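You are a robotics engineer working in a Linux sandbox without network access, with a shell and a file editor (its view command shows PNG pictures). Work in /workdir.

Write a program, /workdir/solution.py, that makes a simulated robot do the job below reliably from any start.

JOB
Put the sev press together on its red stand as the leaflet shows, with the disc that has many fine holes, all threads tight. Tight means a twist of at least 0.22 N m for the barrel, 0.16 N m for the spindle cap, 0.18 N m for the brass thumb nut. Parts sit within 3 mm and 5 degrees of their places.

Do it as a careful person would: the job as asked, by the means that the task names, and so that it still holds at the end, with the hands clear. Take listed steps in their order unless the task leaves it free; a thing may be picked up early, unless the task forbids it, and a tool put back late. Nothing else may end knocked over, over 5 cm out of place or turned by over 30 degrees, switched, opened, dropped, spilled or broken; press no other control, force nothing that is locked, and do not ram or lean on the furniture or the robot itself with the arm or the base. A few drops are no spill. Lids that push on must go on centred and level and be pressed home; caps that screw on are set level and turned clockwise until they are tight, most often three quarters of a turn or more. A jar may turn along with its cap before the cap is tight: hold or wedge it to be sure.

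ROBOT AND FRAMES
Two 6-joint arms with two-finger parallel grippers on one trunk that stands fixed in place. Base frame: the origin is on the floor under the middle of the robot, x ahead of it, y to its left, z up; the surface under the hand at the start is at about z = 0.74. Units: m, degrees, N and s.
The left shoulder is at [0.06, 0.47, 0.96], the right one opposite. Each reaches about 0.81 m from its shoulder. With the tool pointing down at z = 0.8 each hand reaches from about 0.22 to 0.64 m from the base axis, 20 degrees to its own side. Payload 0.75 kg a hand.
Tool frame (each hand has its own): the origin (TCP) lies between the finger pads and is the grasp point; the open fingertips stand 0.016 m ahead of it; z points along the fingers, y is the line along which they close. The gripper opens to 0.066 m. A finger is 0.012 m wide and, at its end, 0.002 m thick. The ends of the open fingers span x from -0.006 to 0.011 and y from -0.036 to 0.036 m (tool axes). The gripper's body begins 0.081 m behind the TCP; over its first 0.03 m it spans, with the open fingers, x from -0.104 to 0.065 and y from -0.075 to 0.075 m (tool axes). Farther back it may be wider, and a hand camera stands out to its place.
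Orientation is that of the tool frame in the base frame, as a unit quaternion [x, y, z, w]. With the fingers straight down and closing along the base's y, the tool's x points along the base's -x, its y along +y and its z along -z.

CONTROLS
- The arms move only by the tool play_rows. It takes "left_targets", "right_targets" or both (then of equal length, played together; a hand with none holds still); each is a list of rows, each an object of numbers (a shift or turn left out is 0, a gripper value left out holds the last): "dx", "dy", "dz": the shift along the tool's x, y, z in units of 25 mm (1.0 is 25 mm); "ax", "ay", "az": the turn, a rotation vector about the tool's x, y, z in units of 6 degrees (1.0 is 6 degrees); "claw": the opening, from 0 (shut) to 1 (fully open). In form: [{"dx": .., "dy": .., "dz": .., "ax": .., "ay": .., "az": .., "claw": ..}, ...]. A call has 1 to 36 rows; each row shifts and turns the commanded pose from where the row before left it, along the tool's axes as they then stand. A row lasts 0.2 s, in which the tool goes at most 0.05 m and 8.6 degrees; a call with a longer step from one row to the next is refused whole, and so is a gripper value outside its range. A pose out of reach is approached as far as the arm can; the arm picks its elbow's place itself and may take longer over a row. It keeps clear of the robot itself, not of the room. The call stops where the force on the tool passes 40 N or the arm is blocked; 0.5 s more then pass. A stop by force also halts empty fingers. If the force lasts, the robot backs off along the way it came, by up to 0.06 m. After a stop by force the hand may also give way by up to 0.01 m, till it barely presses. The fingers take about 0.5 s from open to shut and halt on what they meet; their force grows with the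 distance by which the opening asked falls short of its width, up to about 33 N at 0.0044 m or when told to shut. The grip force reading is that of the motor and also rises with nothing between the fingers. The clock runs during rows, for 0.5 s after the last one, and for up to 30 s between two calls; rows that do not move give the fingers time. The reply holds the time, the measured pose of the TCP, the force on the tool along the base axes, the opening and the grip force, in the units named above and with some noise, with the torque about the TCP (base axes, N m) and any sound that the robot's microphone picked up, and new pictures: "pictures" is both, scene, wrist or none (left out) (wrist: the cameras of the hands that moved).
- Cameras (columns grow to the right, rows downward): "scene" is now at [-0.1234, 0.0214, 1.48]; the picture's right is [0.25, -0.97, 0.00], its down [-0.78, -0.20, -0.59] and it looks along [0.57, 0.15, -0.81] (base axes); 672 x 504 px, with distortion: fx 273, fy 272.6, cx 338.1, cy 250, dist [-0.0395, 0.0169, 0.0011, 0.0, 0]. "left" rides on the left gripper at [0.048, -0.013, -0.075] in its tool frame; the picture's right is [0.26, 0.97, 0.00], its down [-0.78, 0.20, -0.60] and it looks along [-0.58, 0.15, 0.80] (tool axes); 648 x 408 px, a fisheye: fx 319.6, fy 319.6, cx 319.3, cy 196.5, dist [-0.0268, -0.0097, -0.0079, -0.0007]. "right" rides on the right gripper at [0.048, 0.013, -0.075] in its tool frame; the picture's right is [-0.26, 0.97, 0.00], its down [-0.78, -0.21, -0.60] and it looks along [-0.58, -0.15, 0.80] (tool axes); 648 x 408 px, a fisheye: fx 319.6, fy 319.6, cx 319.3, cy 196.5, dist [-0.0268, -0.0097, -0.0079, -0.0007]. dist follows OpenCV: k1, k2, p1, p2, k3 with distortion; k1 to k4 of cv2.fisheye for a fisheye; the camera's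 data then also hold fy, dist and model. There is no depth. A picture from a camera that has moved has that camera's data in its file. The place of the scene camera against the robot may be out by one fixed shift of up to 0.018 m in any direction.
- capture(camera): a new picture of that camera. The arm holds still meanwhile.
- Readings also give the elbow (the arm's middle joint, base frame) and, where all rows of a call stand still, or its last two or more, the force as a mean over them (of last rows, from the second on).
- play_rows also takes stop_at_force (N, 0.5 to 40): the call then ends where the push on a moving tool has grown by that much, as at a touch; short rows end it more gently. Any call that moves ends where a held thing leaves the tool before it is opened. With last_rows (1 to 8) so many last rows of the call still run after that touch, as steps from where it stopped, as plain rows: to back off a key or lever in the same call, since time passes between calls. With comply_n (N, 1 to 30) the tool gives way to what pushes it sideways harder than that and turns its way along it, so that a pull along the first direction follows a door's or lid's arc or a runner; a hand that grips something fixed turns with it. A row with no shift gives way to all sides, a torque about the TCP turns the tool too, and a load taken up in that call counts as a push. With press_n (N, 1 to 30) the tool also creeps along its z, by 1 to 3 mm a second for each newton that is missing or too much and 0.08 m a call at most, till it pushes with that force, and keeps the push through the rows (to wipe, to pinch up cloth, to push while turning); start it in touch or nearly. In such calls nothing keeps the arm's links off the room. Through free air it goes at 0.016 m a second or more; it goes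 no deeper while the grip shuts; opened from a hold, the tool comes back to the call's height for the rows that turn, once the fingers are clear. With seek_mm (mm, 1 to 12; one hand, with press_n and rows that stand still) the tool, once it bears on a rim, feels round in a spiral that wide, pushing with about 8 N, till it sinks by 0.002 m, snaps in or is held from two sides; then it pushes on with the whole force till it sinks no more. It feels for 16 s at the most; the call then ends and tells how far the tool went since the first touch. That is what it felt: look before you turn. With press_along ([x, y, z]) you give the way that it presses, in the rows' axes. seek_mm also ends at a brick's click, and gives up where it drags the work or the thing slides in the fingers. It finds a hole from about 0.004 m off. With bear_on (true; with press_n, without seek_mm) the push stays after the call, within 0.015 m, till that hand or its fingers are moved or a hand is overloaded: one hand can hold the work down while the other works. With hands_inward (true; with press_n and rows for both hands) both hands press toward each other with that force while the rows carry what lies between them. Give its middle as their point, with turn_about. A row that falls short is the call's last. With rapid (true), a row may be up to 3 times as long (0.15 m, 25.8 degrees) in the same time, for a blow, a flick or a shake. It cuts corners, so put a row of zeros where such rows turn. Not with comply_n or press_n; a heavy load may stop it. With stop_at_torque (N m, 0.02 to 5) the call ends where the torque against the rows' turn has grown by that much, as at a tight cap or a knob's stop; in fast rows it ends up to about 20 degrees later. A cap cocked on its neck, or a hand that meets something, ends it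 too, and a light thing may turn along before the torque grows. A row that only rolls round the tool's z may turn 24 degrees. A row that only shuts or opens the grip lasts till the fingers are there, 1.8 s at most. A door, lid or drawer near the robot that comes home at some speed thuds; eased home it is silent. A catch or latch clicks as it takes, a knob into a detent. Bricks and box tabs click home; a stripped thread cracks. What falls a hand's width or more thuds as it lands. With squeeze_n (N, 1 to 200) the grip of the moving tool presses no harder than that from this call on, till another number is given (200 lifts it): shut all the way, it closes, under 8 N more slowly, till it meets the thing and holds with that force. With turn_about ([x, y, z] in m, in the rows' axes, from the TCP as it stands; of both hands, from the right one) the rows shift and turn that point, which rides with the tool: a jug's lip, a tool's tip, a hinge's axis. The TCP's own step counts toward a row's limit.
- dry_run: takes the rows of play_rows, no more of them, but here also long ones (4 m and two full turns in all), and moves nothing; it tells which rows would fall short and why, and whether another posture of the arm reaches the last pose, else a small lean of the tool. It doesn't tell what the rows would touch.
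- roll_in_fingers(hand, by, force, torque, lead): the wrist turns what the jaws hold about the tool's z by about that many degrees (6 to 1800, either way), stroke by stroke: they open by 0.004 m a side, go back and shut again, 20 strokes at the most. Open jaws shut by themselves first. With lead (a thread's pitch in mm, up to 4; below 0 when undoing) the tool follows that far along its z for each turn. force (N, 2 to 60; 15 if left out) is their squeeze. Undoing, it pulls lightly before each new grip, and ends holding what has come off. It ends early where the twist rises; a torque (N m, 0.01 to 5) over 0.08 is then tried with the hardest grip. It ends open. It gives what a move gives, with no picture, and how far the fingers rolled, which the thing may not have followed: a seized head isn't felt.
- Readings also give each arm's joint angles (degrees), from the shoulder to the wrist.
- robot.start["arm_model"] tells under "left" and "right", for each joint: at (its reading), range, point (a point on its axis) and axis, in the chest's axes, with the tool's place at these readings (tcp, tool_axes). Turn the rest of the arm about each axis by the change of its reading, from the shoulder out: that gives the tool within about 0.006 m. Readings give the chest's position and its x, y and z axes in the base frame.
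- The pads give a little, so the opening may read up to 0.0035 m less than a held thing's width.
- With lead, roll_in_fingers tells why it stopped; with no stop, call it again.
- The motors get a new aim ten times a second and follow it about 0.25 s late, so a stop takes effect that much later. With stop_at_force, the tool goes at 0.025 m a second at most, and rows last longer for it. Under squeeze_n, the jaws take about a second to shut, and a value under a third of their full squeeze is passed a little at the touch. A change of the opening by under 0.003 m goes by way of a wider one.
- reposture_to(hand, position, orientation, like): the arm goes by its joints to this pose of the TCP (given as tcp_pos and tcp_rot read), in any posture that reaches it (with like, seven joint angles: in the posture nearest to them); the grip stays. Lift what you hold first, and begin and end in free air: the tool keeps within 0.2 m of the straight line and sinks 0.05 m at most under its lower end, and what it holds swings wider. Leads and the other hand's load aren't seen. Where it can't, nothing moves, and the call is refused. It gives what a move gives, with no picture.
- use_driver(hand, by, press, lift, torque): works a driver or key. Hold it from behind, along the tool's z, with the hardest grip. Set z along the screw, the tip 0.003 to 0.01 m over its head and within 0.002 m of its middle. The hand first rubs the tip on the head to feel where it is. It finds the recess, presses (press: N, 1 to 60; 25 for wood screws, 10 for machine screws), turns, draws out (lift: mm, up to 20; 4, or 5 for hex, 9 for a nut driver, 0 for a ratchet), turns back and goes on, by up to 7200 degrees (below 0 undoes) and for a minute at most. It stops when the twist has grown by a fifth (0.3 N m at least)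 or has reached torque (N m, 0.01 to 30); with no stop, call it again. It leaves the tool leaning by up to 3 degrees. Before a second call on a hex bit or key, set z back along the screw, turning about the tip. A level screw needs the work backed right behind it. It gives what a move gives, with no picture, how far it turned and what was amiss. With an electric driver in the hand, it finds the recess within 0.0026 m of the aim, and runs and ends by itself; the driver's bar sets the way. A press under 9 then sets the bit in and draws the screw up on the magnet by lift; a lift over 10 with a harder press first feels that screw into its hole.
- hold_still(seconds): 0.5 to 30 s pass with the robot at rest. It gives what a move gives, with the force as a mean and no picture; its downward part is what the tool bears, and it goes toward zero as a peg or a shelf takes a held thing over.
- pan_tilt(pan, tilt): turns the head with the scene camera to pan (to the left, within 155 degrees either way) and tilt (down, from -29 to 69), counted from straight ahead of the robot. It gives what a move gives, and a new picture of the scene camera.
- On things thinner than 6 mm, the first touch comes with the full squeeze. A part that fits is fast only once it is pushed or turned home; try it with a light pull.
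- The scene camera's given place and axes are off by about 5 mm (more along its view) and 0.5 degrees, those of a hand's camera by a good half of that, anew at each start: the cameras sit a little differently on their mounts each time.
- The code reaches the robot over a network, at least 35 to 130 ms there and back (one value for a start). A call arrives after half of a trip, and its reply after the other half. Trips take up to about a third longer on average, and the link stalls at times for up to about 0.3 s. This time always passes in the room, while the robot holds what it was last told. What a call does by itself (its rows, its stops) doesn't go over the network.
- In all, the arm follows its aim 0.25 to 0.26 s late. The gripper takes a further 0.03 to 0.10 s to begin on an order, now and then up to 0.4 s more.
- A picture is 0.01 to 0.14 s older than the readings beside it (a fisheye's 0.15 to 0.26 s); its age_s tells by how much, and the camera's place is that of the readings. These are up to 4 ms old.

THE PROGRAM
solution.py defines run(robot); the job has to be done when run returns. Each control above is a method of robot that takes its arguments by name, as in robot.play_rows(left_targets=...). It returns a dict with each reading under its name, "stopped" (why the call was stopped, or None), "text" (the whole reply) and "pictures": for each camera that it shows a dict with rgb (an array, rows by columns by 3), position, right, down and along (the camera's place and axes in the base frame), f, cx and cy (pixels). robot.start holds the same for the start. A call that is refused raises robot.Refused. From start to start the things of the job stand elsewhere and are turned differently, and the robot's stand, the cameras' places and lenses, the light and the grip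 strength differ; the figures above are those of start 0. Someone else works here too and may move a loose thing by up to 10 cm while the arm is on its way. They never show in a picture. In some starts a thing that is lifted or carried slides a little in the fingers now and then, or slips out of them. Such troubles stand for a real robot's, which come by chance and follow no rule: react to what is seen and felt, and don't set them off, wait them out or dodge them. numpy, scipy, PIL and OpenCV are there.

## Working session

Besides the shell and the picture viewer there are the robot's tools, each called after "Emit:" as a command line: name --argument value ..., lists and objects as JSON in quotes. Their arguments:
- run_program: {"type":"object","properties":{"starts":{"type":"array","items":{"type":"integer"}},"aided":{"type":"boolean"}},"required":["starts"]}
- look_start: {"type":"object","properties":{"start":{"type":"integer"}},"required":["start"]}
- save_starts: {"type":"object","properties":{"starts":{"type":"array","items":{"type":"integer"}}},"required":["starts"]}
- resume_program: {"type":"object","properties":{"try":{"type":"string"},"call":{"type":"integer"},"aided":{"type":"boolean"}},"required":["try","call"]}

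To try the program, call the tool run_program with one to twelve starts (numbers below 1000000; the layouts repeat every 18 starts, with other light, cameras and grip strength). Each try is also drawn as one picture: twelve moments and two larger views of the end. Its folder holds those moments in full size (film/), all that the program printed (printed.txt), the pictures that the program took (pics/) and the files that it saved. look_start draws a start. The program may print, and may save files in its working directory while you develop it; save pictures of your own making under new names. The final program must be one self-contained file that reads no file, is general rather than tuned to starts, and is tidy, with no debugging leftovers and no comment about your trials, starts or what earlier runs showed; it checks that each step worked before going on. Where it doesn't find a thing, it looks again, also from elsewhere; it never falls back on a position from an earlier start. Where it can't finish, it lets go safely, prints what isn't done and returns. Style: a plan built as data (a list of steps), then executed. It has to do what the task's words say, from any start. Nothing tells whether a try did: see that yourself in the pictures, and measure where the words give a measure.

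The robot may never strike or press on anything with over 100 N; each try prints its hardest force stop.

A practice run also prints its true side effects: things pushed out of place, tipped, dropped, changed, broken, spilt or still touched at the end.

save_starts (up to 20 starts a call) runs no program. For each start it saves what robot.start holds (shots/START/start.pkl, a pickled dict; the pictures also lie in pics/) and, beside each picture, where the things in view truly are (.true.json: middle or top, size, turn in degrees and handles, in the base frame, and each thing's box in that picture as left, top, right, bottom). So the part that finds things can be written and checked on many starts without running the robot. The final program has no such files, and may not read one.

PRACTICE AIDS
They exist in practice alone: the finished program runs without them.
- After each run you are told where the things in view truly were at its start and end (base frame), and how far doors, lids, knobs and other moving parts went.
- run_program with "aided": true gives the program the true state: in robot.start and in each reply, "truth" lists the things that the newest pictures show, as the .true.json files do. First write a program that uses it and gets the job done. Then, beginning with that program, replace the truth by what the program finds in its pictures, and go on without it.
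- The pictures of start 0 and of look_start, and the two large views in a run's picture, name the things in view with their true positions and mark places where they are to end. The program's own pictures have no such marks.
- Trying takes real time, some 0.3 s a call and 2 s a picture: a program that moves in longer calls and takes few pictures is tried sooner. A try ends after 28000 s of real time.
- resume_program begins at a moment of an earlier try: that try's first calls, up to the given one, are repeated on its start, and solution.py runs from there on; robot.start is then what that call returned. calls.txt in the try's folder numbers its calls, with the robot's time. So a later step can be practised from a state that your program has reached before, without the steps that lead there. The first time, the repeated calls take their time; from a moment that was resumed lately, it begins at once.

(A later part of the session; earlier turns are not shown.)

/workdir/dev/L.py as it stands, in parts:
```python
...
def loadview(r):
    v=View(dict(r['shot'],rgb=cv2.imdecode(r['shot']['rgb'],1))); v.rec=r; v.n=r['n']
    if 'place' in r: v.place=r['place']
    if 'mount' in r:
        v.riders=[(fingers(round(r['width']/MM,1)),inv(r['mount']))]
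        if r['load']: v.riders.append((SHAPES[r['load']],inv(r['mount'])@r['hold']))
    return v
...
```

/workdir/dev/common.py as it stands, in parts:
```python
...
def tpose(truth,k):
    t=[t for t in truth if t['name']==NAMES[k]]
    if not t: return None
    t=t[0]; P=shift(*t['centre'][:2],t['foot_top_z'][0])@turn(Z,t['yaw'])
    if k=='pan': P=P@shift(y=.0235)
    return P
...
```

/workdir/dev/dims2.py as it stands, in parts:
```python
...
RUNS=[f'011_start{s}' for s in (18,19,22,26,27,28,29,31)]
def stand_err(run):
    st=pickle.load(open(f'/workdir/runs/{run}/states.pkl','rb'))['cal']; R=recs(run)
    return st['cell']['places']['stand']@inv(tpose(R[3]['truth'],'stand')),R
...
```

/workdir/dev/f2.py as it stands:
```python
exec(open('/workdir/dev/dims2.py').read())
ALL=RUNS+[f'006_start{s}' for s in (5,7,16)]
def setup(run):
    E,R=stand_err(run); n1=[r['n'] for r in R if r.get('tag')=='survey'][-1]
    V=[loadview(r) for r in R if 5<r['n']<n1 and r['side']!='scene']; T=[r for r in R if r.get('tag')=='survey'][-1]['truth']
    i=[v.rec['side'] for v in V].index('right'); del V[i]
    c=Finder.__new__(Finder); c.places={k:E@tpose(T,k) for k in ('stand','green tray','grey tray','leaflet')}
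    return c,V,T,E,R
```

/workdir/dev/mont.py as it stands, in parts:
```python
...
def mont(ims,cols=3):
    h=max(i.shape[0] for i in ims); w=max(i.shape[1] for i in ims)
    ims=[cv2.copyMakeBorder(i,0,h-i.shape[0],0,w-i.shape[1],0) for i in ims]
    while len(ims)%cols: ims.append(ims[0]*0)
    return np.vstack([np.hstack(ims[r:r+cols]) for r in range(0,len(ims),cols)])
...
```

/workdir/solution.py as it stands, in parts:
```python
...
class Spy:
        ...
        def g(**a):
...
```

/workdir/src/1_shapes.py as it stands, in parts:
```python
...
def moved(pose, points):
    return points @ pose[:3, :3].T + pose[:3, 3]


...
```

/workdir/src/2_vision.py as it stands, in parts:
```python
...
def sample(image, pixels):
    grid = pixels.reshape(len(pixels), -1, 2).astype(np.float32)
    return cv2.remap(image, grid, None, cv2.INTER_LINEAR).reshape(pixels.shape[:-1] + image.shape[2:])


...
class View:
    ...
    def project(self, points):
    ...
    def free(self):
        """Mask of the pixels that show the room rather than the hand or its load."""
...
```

View /workdir/runs/010_start0/film.png

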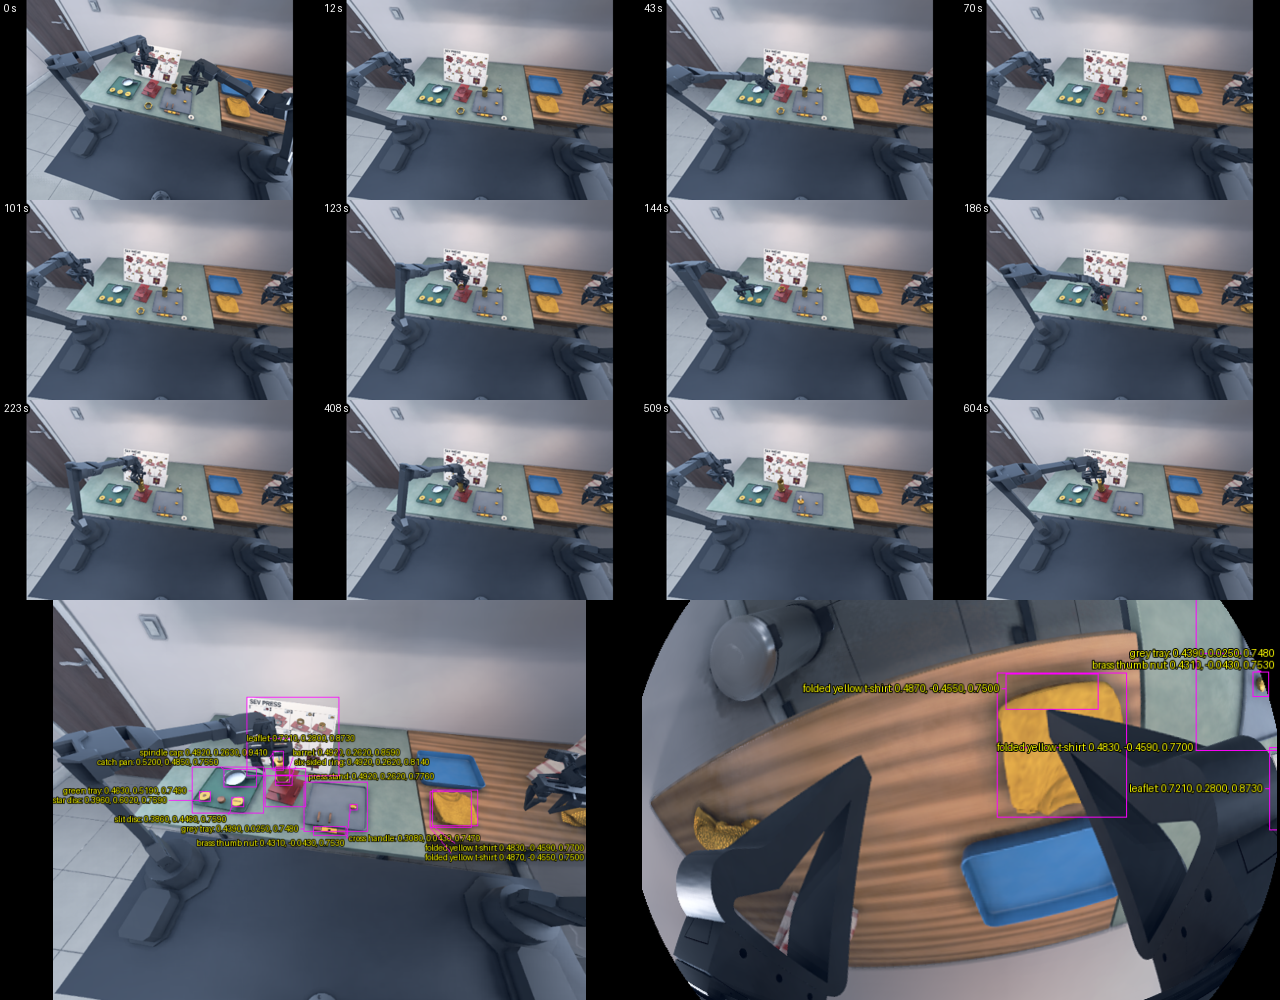

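```bash
cd /workdir && grep -E "TRUE|turn [18] " runs/009_start5/log.txt | cut -c1-170; cat > /tmp/t.py <<'E'
exec(open('/workdir/dev/f2.py').read())
best=[]
for run in RUNS:
    E,R=stand_err(run); P=E@tpose(R[-3]['truth'],'leaflet')
    u,w=np.meshgrid(np.linspace(-.22,.22,1100),np.linspace(.45,0,340)); g=np.dstack([u,-.096+.136*w,.265*w])
    for r in R[3:]:
        if r['side']=='scene': continue
        d=norm(r['place'][:3,3]-moved(P,g[170,750]))
        if d<.3:
            v=loadview(r); px=v.project(moved(P,g)); f=sample(v.free(),px)[:,450:1050].mean()
            best.append((f**3/d,np.clip(sample(v.rgb,px),0,255).astype(np.uint8)[:,:,::-1]))
best.sort(key=lambda b:-b[0]); cv2.imwrite('pics/a.png',mont([b[1] for b in best[:2]],1))
E
export OPENBLAS_NUM_THREADS=1; python3 /tmp/t.py
```

```text
30 197s TRUE pan (2.4 0.5 8.0 y-1.0 l0.0) tilt 0 [0.748, 0.77] stand (427.0 194.0 740.0 y-90.0 l0.0) {}
61 234s TRUE ring (1.0 0.0 66.0 y1.0 l0.0) tilt 0 [0.806, 0.822] stand (427.0 194.0 740.0 y-90.0 l0.0) {}
88 265s TRUE disc (1.0 1.0 70.0 y-39.0 l0.0) tilt 0 [0.81, 0.812] stand (427.0 194.0 740.0 y-90.0 l0.0) {}
142 344s TRUE barrel (0.0 0.0 78.0 y-134.0 l0.0) tilt 0 [0.818, 0.906] stand (427.0 194.0 740.0 y-90.0 l0.0) {}
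143 346s turn 1 [-0.8 -0.7 5.4 | -0.3 -0.2 0.4] P 3.2 0.15 | true 106.0 0.818 0 stand -90.0 0
150 358s turn 8 [0.7 -0.1 4.1 | -0.0 -0.2 0.1] P -2.5 0.08 | true -105.0 0.817 0 stand -90.0 0
160 379s turn 1 [0.2 0.1 2.6 | 0.2 -0.5 0.1] P 6.4 0.13 | true -135.0 0.817 0 stand -90.0 0
167 392s turn 8 [-1.0 -0.5 1.5 | -0.2 0.2 0.4] P -4.2 0.12 | true 16.0 0.816 0 stand -90.0 0
173 409s turn 1 [0.1 0.2 -1.2 | 0.0 -0.0 0.9] P 6.1 0.05 | true -13.0 0.816 0 stand -90.0 0
180 421s turn 8 [-0.8 -0.4 -2.1 | -0.2 0.5 0.1] P -3.2 0.03 | true 136.0 0.814 0 stand -90.0 0
190 441s turn 1 [-0.6 -0.4 -2.2 | 0.0 -0.0 0.4] P 1.4 0.13 | true 109.0 0.814 0 stand -90.0 0
197 454s turn 8 [0.1 -0.3 -3.1 | -0.2 -0.0 0.1] P -4.4 0.03 | true -102.0 0.813 0 stand -90.0 0
207 474s turn 1 [-0.3 0.3 -3.9 | -0.2 -0.2 0.3] P 5.4 0.08 | true -131.0 0.813 1 stand -90.0 0
215 486s TRUE barrel (1.0 0.0 72.0 y-146.0 l0.0) tilt 0 [0.812, 0.9] stand (427.0 194.0 740.0 y-90.0 l0.0) {}
253 526s TRUE piston (0.0 -1.0 72.0 y26.0 l0.0) tilt 0 [0.812, 0.844] stand (427.0 194.0 740.0 y-90.0 l0.0) {}
```

View /workdir/pics/a.png

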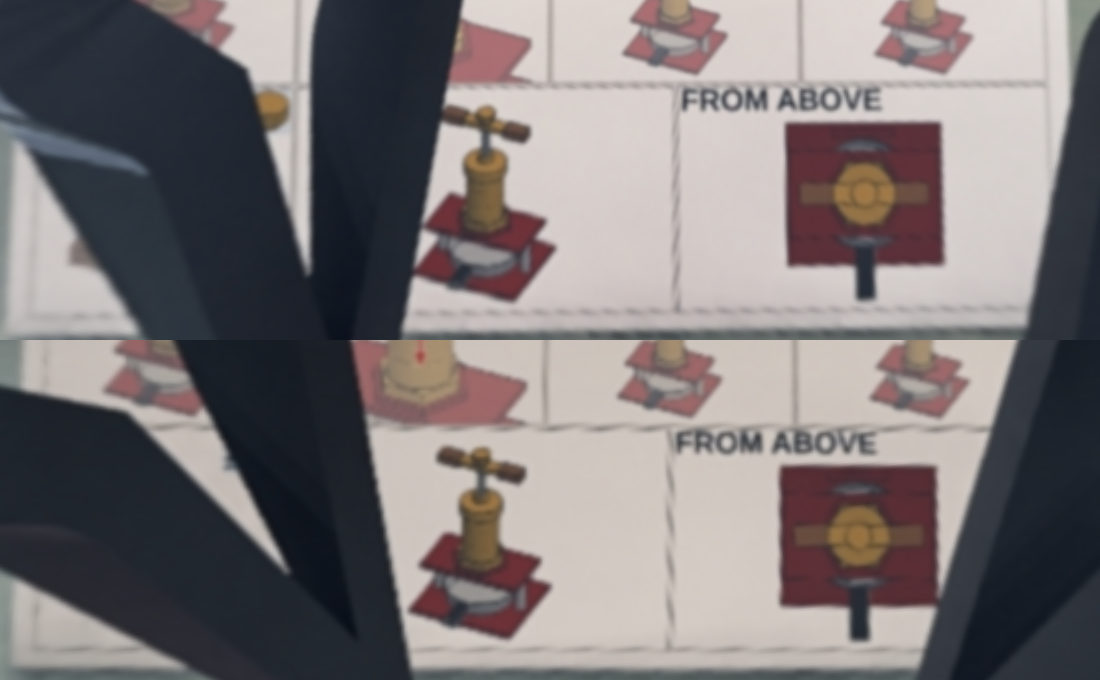

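```bash
cd /workdir && wc -l src/* dev/*.py && cat build.py
```

```text
   220 src/1_shapes.py
   281 src/2_vision.py
   208 src/3_arm.py
   208 src/4_cell.py
   190 src/5_finding.py
   239 src/6_handling.py
   237 src/7_mounting.py
    41 src/8_plan.py
    15 dev/L.py
    15 dev/a1.py
    55 dev/a2.py
    27 dev/a3.py
    22 dev/a4.py
    30 dev/a5.py
    44 dev/a6.py
    47 dev/a7.py
    33 dev/a8.py
    15 dev/a9.py
    15 dev/b1.py
     8 dev/b2.py
    61 dev/ba.py
    37 dev/base0.py
    27 dev/common.py
    24 dev/dims.py
    36 dev/dims2.py
    14 dev/e1.py
    14 dev/e2.py
    47 dev/e3.py
    59 dev/e4.py
    20 dev/e5.py
    12 dev/f1.py
     8 dev/f2.py
    46 dev/full.py
    61 dev/hook.py
    25 dev/kin.py
    62 dev/lib0.py
    30 dev/mock.py
    15 dev/mont.py
   181 dev/v0.py
    40 dev/x.py
  2769 total
"""build.py [hook files...]  -> solution.py ; without hooks it is the final program"""
import glob,sys
t=''.join(open(f).read() for f in sorted(glob.glob('src/[0-9]_*.py')))
if sys.argv[1:]:
    for f in ['common','hook']+[a for a in sys.argv[1:] if a!='hook']: t+='\n'+open(f'dev/{f}.py').read()
open('solution.py','w').write(t.rstrip()+'\n'); compile(t,'s','exec')
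```

```bash
cd /workdir && cat src/1_shapes.py
```

```text
"""Puts the sev press together on its red stand, in the order of the leaflet.

Things are found by fitting the edges of their known shapes to the pictures.
Poses are 4 x 4 matrices; shapes are written in millimetres, all else is in metres.
"""
from collections.abc import Callable
from contextlib import suppress
from dataclasses import dataclass
from functools import lru_cache
from itertools import cycle, product, takewhile

import cv2
import numpy as np
from numpy.linalg import inv, norm
from scipy.spatial import ConvexHull
from scipy.spatial.transform import Rotation

MM = 0.001
DEG = np.pi / 180
TABLE = 0.74
X, Y, Z = np.eye(3)


# ---------------------------------------------------------------- poses

def frame(rotation, position):
    pose = np.eye(4)
    pose[:3, :3], pose[:3, 3] = rotation, position
    return pose


def shift(x=0.0, y=0.0, z=0.0):
    return frame(np.eye(3), (x, y, z))


def turn(axis, degrees):
    return frame(cv2.Rodrigues(axis * (degrees * DEG))[0], 0)


def nudged(pose, step):
    """The pose shifted by step[:3] and turned about its own origin by the rotation vector step[3:]."""
    return frame(cv2.Rodrigues(step[3:])[0] @ pose[:3, :3], pose[:3, 3] + step[:3])


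def between(a, b):
    """The step that nudges pose a into pose b."""
    return np.r_[b[:3, 3] - a[:3, 3], Rotation.from_matrix(b[:3, :3] @ a[:3, :3].T).as_rotvec()]


def moved(pose, points):
    return points @ pose[:3, :3].T + pose[:3, 3]


def angle(a, b):
    return np.arctan2(norm(np.cross(a, b)), np.dot(a, b)) / DEG


def heading(vector):
    return np.arctan2(vector[1], vector[0]) / DEG


def lean(pose):
    return angle(pose[:3, 2], Z)


def wrapped(degrees, period=360):
    return (degrees + period / 2) % period - period / 2


def ramp(value, low, high):
    return np.clip((value - low) / (high - low), 0, 1)


DOWN = turn(Y, 180)


# ---------------------------------------------------------------- shapes

class Solid:
    """A convex body of one stuff, perhaps with a convex hole."""

    def __init__(self, stuff, corners, hole=None):
        self.stuff = stuff
        self.hole = Solid(None, hole) if hole else None
        self.corners = np.array(corners, float) * MM
        hull = ConvexHull(self.corners)
        self.planes = hull.equations[np.unique(hull.equations.round(5), axis=0, return_index=True)[1]]
        face, corner = np.nonzero(hull.neighbors > np.arange(len(hull.simplices))[:, None])
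        sides = np.stack([hull.equations[face], hull.equations[hull.neighbors[face, corner]]], 1)
        ends = np.stack([hull.simplices[face, (corner + k) % 3] for k in (1, 2)], 1)
        bend = (sides[:, 0, :3] * sides[:, 1, :3]).sum(1)
        real = bend < 0.9999
        self.sides, self.ends, self.sharp = sides[real], ends[real], bend[real] < 0.8

    def moved(self, pose):
        return Solid(self.stuff, *((moved(pose, body.corners) / MM).tolist() for body in (self, self.hole) if body))

    def span(self, eye, rays):
        slope = rays @ self.planes[:, :3].T + 1e-15
        reach = -(self.planes[:, :3] @ eye + self.planes[:, 3]) / slope
        return np.where(slope < 0, reach, -np.inf).max(1), np.where(slope > 0, reach, np.inf).min(1)

    def depth(self, eye, rays):
        """How far each ray goes until it meets the body."""
        near, far = self.span(eye, rays)
        if self.hole:
            enters, leaves = self.hole.span(eye, rays)
            near = np.where((enters <= near + 1e-7) & (near < leaves), leaves + 1e-6, near)
        return np.where((near < far) & (near > 0), near, np.inf)

    def distance(self, points):
        outside = (points @ self.planes[:, :3].T + self.planes[:, 3]).max(1)
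        if self.hole:
            walls = self.hole.planes[self.hole.planes[:, 2] < 0.99]
            outside = np.maximum(outside, -(points @ walls[:, :3].T + walls[:, 3]).max(1))
        return outside

    def edges(self, eye, gap):
        """Points about gap apart on the creases and the contour, and the piece of edge at each."""
        facing = self.sides[:, :, :3] @ eye + self.sides[:, :, 3] > 0
        ends = self.ends[self.sharp | ((facing[:, 0] != facing[:, 1]) & (self.stuff is not None))]
        start = self.corners[ends[:, 0]]
        along = self.corners[ends[:, 1]] - start
        count = np.maximum(1, np.round(norm(along, axis=1) / gap)).astype(int)
        edge = np.repeat(np.arange(len(count)), count)
        index = np.arange(count.sum()) - (np.cumsum(count) - count)[edge]
        piece = along[edge] / count[edge, None]
        return start[edge] + piece * (index[:, None] + 0.5), piece


def lathe(*rings, sides=40, at=(0, 0)):
    """Corners of a turned or many-sided body from (width across flats, height) pairs."""
    around = np.arange(sides) * 2 * np.pi / sides
    scale = 0.5 / np.cos(np.pi / sides)
    return [(at[0] + width * scale * np.cos(a), at[1] + width * scale * np.sin(a), z)
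            for width, z in rings for a in around]


def rod(width, low, high, **rest):
    return lathe((width, low), (width, high), **rest)


def box(length, width, low, high, at=(0, 0)):
    return [(at[0] + x * length, at[1] + y * width, z) for x, y, z in product((-.5, .5), (-.5, .5), (low, high))]


def rounded(length, width, *rings, at=(0, 0)):
    """Corners of a box that has the turned body of the rings at each of its upright edges."""
    return [corner for x, y in product((-.5, .5), repeat=2)
            for corner in lathe(*rings, sides=12, at=(at[0] + x * length, at[1] + y * width))]


def slab(length, width, low, high, radius, at=(0, 0)):
    """Corners of a box with all its edges rounded."""
    cuts = [(2 * radius * np.cos(a) * np.cos(15 * DEG), radius * (1 - np.sin(a))) for a in np.arange(4) * 30 * DEG]
    rings = [(across, z) for across, inset in cuts for z in (low + inset, high - inset)]
    return rounded(length - 2 * radius, width - 2 * radius, *rings, at=at)


def tray(stuff):
    return Solid(stuff, rounded(222, 202, (24, 0), (27, 9.5)), rounded(222, 202, (21, 4), (22, 9.5)))


@lru_cache(maxsize=None)
def fingers(opening_mm):
    blade = [*product((-1, 8.9), (0, 2), [15.6]),
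             (23.85, 7.6, -60), (23.85, 35.1, -60), (-28.3, 7.6, -60), (-28.3, 12, -60)]
    knuckle = [(x, y, z) for x, z, y in rod(13.5, 6, 26, sides=20, at=(23.4, -52.7))]
    root = list(product((-16, 26), (7, 27), (-60, -90)))
    return [Solid(stuff, (np.array(corners) + (0, opening_mm / 2, 0)) * (1, side, 1))
            for side in (-1, 1) for stuff, corners in (("finger", blade), ("finger", knuckle), ("unseen", root))]


DISCS = ("disc", "spare disc", "other spare disc")
SHAPES = {
    "stand": [Solid("red", slab(150, 132, 1.5, 8, 2)), Solid("red", box(144, 80, 60, 66), rod(44, 60, 66)),
              Solid("red", rod(68.5, 66, 72, sides=6), rod(60, 66, 72, sides=6)),
              Solid("red", box(60, 6, 8, 18, at=(0, 55))),
              *(Solid("steel", rod(14, 8, 60, sides=16, at=(x, 0))) for x in (-62, 62))],
    "pan": [Solid("steel", lathe((94.5, 0), (101, 22)), lathe((90.5, 1.6), (98, 22))),
            Solid("dark", box(17, 47, 15, 22, at=(0, -73.5)))],
    "ring": [Solid("brass", rod(58, 4, 16, sides=6), rod(51.5, 4, 16)),
             Solid("brass", rod(58, 0, 4, sides=6), rod(40, 0, 4))],
    **dict.fromkeys(DISCS, [Solid("brass", rod(49, 0, 2))]),
    "barrel": [Solid("brass", rod(50, 0, 88), rod(45, 0, 88))],
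    "piston": [Solid("steel", rod(43, 0, 7)), Solid("steel", rod(14, 7, 31, sides=20))],
    "cap": [Solid("brass", lathe((58, 0), (58, 15), (21, 16.6))), Solid("brass", rod(21, 16.6, 27, sides=20)),
            Solid("steel", rod(11, 27, 66.5, sides=16)), Solid("steel", rod(17.8, 66.5, 70, sides=20)),
            Solid("steel", box(8.4, 8.4, 70, 77)), Solid("steel", rod(5, 77, 87, sides=16))],
    "handle": [Solid("brass", box(65.4, 19, 3.2, 10.8), box(9.5, 9.5, 3.2, 10.8)),
               *(Solid("wood", slab(29, 19.5, 0, 14, 4, at=(x, 0))) for x in (-47.3, 47.3))],
    "nut": [Solid("brass", lathe((26, 5), (26, 14), (10, 18), sides=28)),
            Solid("brass", rod(15.4, 0, 5, sides=20), rod(6.6, 0, 5, sides=16)), Solid("dark", rod(6.6, 0.1, 5, sides=16))],
    "leaflet": [Solid("paper", [(x, y, z) for x in (-210, 210) for y, z in ((-96, 0), (40, 265), (-92, 0))])],
    "green tray": [tray("green")],
    "grey tray": [tray("grey"), *(Solid("wood", box(8, 40, 4, 16, at=(x, -76))) for x in (-67, -23))],
}


@dataclass(frozen=True)
class Part:
    """How a loose part lies and is handled. Lengths in mm, angles in degrees."""
    pinch: tuple          # where the fingers take it
    width: float          # how wide it is there
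    falls: tuple = ()     # the leans at which it can come to rest when it isn't upright
    closings: tuple = ()  # turns at which the fingers can take it; none if it is round
    alike: int = 0        # turn after which it is the same again; 0 if it is round
    thick: float = 0      # how thick it is, if it is taken by its faces when it stands on edge


PARTS = {
    **dict.fromkeys(DISCS, Part((0, 0, 2), 49)),
    "ring": Part((0, 0, 12), 58, (90, 180), tuple(range(0, 360, 60)), 60, 16),
    "barrel": Part((0, 0, 66), 50, (90,)),
    "cap": Part((0, 0, 9), 58, (110,)),
    "handle": Part((0, 0, 7.5), 19, (90,), (0, 180), 180, 7.6),
    "pan": Part((0, -66, 17), 17.5, (), (90, 270), 360),
    "piston": Part((0, 0, 26), 14, (121,)),
    "nut": Part((0, 0, 10), 26, (43, 90, 180)),
}
```

```bash
cd /workdir && cat src/2_vision.py
```

```text
# ---------------------------------------------------------------- pictures

COLOURS = ("red", "brass", "wood", "dark", "green")


def sample(image, pixels):
    grid = pixels.reshape(len(pixels), -1, 2).astype(np.float32)
    return cv2.remap(image, grid, None, cv2.INTER_LINEAR).reshape(pixels.shape[:-1] + image.shape[2:])


def looks(rgb):
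    """How much each colour looks like each stuff."""
    red, green, blue = np.moveaxis(np.log(rgb + 12), -1, 0)
    warm, yellow = red - green, green - blue
    return {"red": ramp(warm - 1.2 * np.maximum(yellow, 0), 0.12, 0.4),
            "brass": ramp(yellow, 0.22, 0.5) * ramp(warm, -0.2, 0),
            "wood": ramp(warm, 0.1, 0.25) * ramp(-yellow, -0.7, -0.4) * ramp(yellow, 0, 0.1),
            "green": ramp(-warm, 0.08, 0.4),
            "dark": ramp(-rgb.max(-1), -110, -60),
            "finger": -(red + green) / 3}


def cast(scene, eye, points):
    """Depth and stuff of what is met first on the way from the eye to each point."""
    rays = (points - eye) / norm(points - eye, axis=1)[:, None]
    depths, stuffs = [np.full(len(points), 9.0)], [""]
    for shape, pose in scene:
        local_eye, local_rays = moved(inv(pose), eye), rays @ pose[:3, :3]
        depths += [solid.depth(local_eye, local_rays) for solid in shape]
        stuffs += [solid.stuff for solid in shape]
    return np.min(depths, 0), np.array(stuffs)[np.argmin(depths, 0)]


@dataclass
class Outline:
    """The edge points of a shape that a view should show, and where it does show them."""
    points: np.ndarray
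    pixels: np.ndarray
    normals: np.ndarray
    stuffs: np.ndarray
    flanks: np.ndarray
    weights: np.ndarray
    misses: np.ndarray = None
    strengths: np.ndarray = None

    def rises(self, stuff):
        """+1 where the stuff begins along the normal, -1 where it ends, else 0."""
        return (self.stuffs[1] == stuff) * 1.0 - (self.stuffs[0] == stuff)


class View:
    """A picture, the pose of its camera, and the shapes that ride in front of it."""

    def __init__(self, shot):
        self.place = frame(Rotation.from_matrix(np.c_[shot["right"], shot["down"], shot["along"]]).as_matrix(),
                           shot["position"])
        self.focal = np.array([shot["f"], shot.get("fy", shot["f"])])
        self.centre = np.array([shot["cx"], shot["cy"]])
        self.bend = shot.get("dist", [0] * 5)
        self.fisheye = shot.get("model") == "fisheye"
        self.read_place, self.arm, self.joints, self.riders, self.maps = self.place, None, None, [], {}
        rgb = shot["rgb"].astype(np.float32)
        gain = 180 / max(float(np.percentile(rgb[::4, ::4], 85)), 1)
        self.rgb, self.white = cv2.GaussianBlur(rgb, (0, 0), 0.7) * gain, 240 * gain

    def valid(self, pixels):
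        inside = ((pixels >= 2) & (pixels <= np.array(self.rgb.shape[1::-1]) - 3)).all(-1)
        return inside & (norm(pixels - self.centre, axis=-1) < (0.995 if self.fisheye else 9) * self.focal[0])

    def project(self, points):
        x, y, z = np.moveaxis(moved(inv(self.place), points), -1, 0)
        k = self.bend
        if self.fisheye:
            radius = np.hypot(x, y) + 1e-12
            slant = np.minimum(np.arctan2(radius, z), 1.4)
            square = slant * slant
            gain = slant * (1 + square * (k[0] + square * (k[1] + square * (k[2] + square * k[3])))) / radius
            x, y = x * gain, y * gain
        else:
            x, y = x / np.maximum(z, MM), y / np.maximum(z, MM)
            square = x * x + y * y
            gain = 1 + square * (k[0] + square * (k[1] + square * k[4])) + 2 * (k[2] * y + k[3] * x)
            x, y = x * gain + k[3] * square, y * gain + k[2] * square
        return np.stack([x, y], -1) * self.focal + self.centre

    def outline(self, shape, pose, others=(), alone=False):
        """The edges of the shape that nothing hides; None if there are hardly any."""
        eye, gap = self.place[:3, 3], 5
        local_eye = moved(inv(pose), eye)
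        spacing = gap * norm(local_eye - shape[0].corners.mean(0)) / self.focal[0]
        edges = [body.edges(local_eye, spacing) for solid in shape for body in (solid, solid.hole) if body]
        local, pieces = (np.vstack(column) for column in zip(*edges))
        points, pieces = moved(pose, local), pieces @ pose[:3, :3].T
        distance = norm(points - eye, axis=1)
        across = np.cross(points - eye, pieces)
        across *= (distance / self.focal[0] / norm(across, axis=1))[:, None]
        scene = [(shape, pose), *others]
        scene += [(rider, self.place @ at) for rider, at in self.riders if rider is not shape and not alone]
        probes = np.vstack([points + pixels * across for pixels in (0, -0.15, 0.15, -4, 4)])
        depth, stuff = (result.reshape(5, -1) for result in cast(scene, eye, probes))
        pixels = self.project(points)
        tangents = self.project(points + pieces / 2) - self.project(points - pieces / 2)
        lengths = norm(tangents, axis=1) + 1e-9
        normals = tangents[:, ::-1] * (1, -1) / lengths[:, None]
        normals *= np.sign(((self.project(points + across) - pixels) * normals).sum(1))[:, None]
        border = stuff[1] != stuff[2]
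        shown = (depth[0] > distance - 0.4 * MM) & self.valid(pixels) & (stuff != "unseen").all(0)
        if shape[0].stuff == "finger":
            shown &= border
        else:
            crease = (stuff[3] == stuff[4]) & (np.abs(depth[3] - depth[4]) < 20 * MM)
            shown &= (stuff != "finger").all(0) & (border | crease | (np.abs(depth[1] - depth[2]) > 12 * MM))
        if shown.sum() < 8:
            return None
        weights = np.minimum(lengths / gap, 1) * np.where(border, 1, 0.3)
        return Outline(local[shown], pixels[shown], normals[shown], stuff[1:3, shown], stuff[3:, shown], weights[shown])

    def match(self, outline, reach):
        """Looks up to reach pixels across the outline for the edges of the picture."""
        steps = np.arange(-reach - 3, reach + 3.01, 0.5)
        line = outline.pixels[:, None] + steps[:, None] * outline.normals[:, None]
        along = outline.normals[:, None, ::-1] * (1.5, -1.5)
        colour = sum(sample(self.rgb, line + side * along) for side in (-1, 0, 1)) / 3
        valid = self.valid(line)
        slope = norm(colour[:, 8:-4] - colour[:, 4:-8], axis=2) / 2 * (valid[:, 12:] & valid[:, :-12])
        agreement, known = np.zeros_like(slope), np.zeros((len(slope), 1))
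        for stuff, share in looks(colour).items():
            rises = outline.rises(stuff)[:, None]
            agreement += rises * (share[:, 12:] - share[:, :-12])
            known += np.abs(rises)
        agreement = np.where(known > 0, np.clip(2 * agreement / np.maximum(known, 1), 0.1, 1), 0.5)
        peak = np.pad((slope[:, 1:-1] >= slope[:, :-2]) & (slope[:, 1:-1] > slope[:, 2:]), ((0, 0), (1, 1)))
        merit = peak * agreement * slope / (slope + 12) * np.exp(-0.5 * (steps[6:-6] / reach) ** 2)
        each, best = np.arange(len(slope)), np.clip(merit.argmax(1), 1, slope.shape[1] - 2)
        before, top, after = (slope[each, best + k] for k in (-1, 0, 1))
        fine = np.clip((before - after) / np.minimum(2 * (before - 2 * top + after), -1e-6), -0.5, 0.5)
        outline.misses = steps[6 + best] + fine / 2
        outline.strengths = merit[each, best] * (top > 2)
        return outline

    def hits(self, outline):
        """For each matched point, from 0 to 1: it lies on an edge, with brass beside it just where that belongs."""
        colour = sample(self.rgb, np.stack([outline.pixels + side * outline.normals for side in (-4, 4)]))
        brass = looks(colour)["brass"]
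        right = np.where(outline.flanks == "brass", np.maximum(2 * brass, colour.max(2) > self.white), 1.5 - 1.5 * brass)
        right = np.where(np.isin(outline.flanks, ("wood", "red")), 1, np.minimum(right, 1)).prod(0)
        return right * ramp(-np.abs(outline.misses), -2, -0.8) * ramp(outline.strengths, 0.03, 0.15)

    def errors(self, outline, pose):
        """Pixels by which the shape, at this pose, lies off the edges that were matched."""
        return ((self.project(moved(pose, outline.points)) - outline.pixels) * outline.normals).sum(1) - outline.misses

    def free(self):
        """Mask of the pixels that show the room rather than the hand or its load."""
        mask = self.valid(np.dstack(np.indices(self.rgb.shape[:2])[::-1])).astype(np.float32)
        for shape, at in self.riders:
            for solid in shape:
                rim = self.project(moved(self.place @ at, solid.edges(inv(at)[:3, 3], 10 * MM)[0]))
                cv2.fillConvexPoly(mask, cv2.convexHull(rim.astype(np.int32)), 0)
        return cv2.erode(mask, np.ones((5, 5)))

    def cues(self, size):
        """Maps, size pixels to a cell, of what is free, of the edges' direction and of where each colour begins."""
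        if size not in self.maps:
            dx, dy = (cv2.Sobel(self.rgb, -1, *order, scale=0.125) for order in ((1, 0), (0, 1)))
            xx, yy, xy = (dx * dx).sum(2), (dy * dy).sum(2), (dx * dy).sum(2)
            energy = xx + yy + max(25, 10 * np.median(xx + yy))
            shares, free = looks(self.rgb), self.free()
            pairs = {"edge": [(xx - yy) / energy / 3, 2 * xy / energy / 3]}
            for stuff in COLOURS:
                pairs[stuff] = [cv2.Sobel(shares[stuff], -1, *order, scale=0.125) for order in ((1, 0), (0, 1))]
            gain = free[..., None] * (2.5 * (size ** 2 + 2) ** 0.5)
            maps = {"free": free, **{name: np.dstack(pair) * gain for name, pair in pairs.items()}}
            self.maps[size] = {name: cv2.GaussianBlur(layer, (0, 0), size)[::size, ::size].copy()
                               for name, layer in maps.items()}
        return self.maps[size]

    def scan(self, shape, pose, shifts, step):
        """How well the shape suits the picture at many shifts, which lie step apart, and how much of it shows."""
        outline = self.outline(shape, pose, alone=True)
        if not outline:
            return np.zeros((2, len(shifts)))
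        size = 2 if step * self.focal[0] < 6 * norm(pose[:3, 3] - self.place[:3, 3]) else 4
        total = np.cumsum(outline.weights / ((outline.normals @ outline.normals.T) ** 4 @ outline.weights))
        some = np.searchsorted(total, (np.arange(50) + 0.5) / 50 * total[-1])
        cells = self.project(moved(pose, outline.points[some]) + shifts[:, None]) / size
        x, y = outline.normals[some].T
        wanted = {"edge": np.c_[x * x - y * y, 2 * x * y]}
        wanted.update({stuff: np.c_[x, y] * outline.rises(stuff)[some, None] for stuff in COLOURS})
        merit = sum(np.einsum("spc,pc->s", sample(self.cues(size)[name], cells), cue)
                    for name, cue in wanted.items() if cue.any())
        return np.array([merit / len(some), sample(self.cues(size)["free"], cells).mean(1)])

    def sight(self, points):
        """How well the view shows the points: 0 if not at all, and the more the nearer they are."""
        free = sample(self.cues(4)["free"], self.project(points) / 4)
        return np.mean(free * ramp(-norm(points - self.place[:3, 3], axis=1), -0.6, -0.1))


def solve(errors, weights, guess, slack, tolerance):
    """Robust least squares; the unknowns are drawn toward zero as their slack tells."""
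    for _ in range(4):
        error = errors(guess)
        slopes = np.stack([(errors(guess + 1e-6 * unit) - error) / 1e-6 for unit in np.eye(len(guess))], 1)
        trust = weights / (1 + (error / tolerance) ** 2) ** 2
        stiffness = slopes.T @ (slopes * trust[:, None]) + np.diag(slack ** -2.0)
        guess = guess - np.linalg.solve(stiffness, slopes.T @ (trust * error) + guess / slack ** 2)
    return guess


def slack(level_mm, height_mm, tilt, yaw):
    return np.array([level_mm * MM, level_mm * MM, height_mm * MM, tilt * DEG, tilt * DEG, yaw * DEG])


def matches(views, shape, pose, reach, others=()):
    outlines = [(view, view.outline(shape, pose, others)) for view in views]
    return [(view, view.match(outline, reach)) for view, outline in outlines if outline]


def fit(views, shape, pose, leeway, reaches=(8, 5, 3, 2), others=()):
    """The pose near the given one at which the shape lies best on the pictures' edges."""
    step = np.zeros(6)
    for reach in reaches:
        found = matches(views, shape, nudged(pose, step), reach, others)
        if found:
            step = solve(lambda x: np.concatenate([view.errors(edges, nudged(pose, x)) for view, edges in found]),
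                         np.concatenate([edges.weights * edges.strengths for _, edges in found]),
                         step, leeway, max(1, reach / 3))
    return nudged(pose, step)


@dataclass
class Sighting:
    """A pose of a shape, the length of outline that should show, and the length that does."""
    pose: np.ndarray
    due: float = 0.0
    seen: float = 0.0

    @property
    def share(self):
        return self.seen / (self.due + 2)

    @property
    def evidence(self):
        return self.seen - 0.45 * self.due


def sighting(views, shape, pose, others=()):
    found = matches(views, shape, pose, 3, others)
    return Sighting(pose, sum(edges.weights.sum() for _, edges in found),
                    sum(edges.weights @ view.hits(edges) for view, edges in found))


def grid(radius, step):
    side = np.arange(-round(radius / step), round(radius / step) + 1) * step
    return np.array(list(product(side, side, [0])))


def peaks(views, shape, poses, shifts, step):
    """Each pose at the shift that suits the pictures best, with its merit."""
    for pose in poses:
        merit, shown = sum(view.scan(shape, pose, shifts, step) for view in views)
        merit = merit / (shown + 0.7)
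        yield merit.max(), shift(*shifts[merit.argmax()]) @ pose


def likeliest(rated, count):
    """The best poses of those rated, no two of them alike."""
    chosen = []
    for _, pose in sorted(rated, key=lambda peak: -peak[0]):
        if len(chosen) < count and all(np.abs(between(pose, other) / slack(6, 3, 18, 18)).max() > 1 for other in chosen):
            chosen.append(pose)
    return chosen


def search(views, shape, poses, radius, step, leeway, count=4, others=()):
    """The best sighting of the shape within the radius of any of the poses."""
    fits = [fit(views, shape, pose, leeway, others=others)
            for pose in likeliest(peaks(views, shape, poses, grid(radius, step), step), count)]
    return max((sighting(views, shape, pose, others) for pose in fits), key=lambda found: found.share)
```

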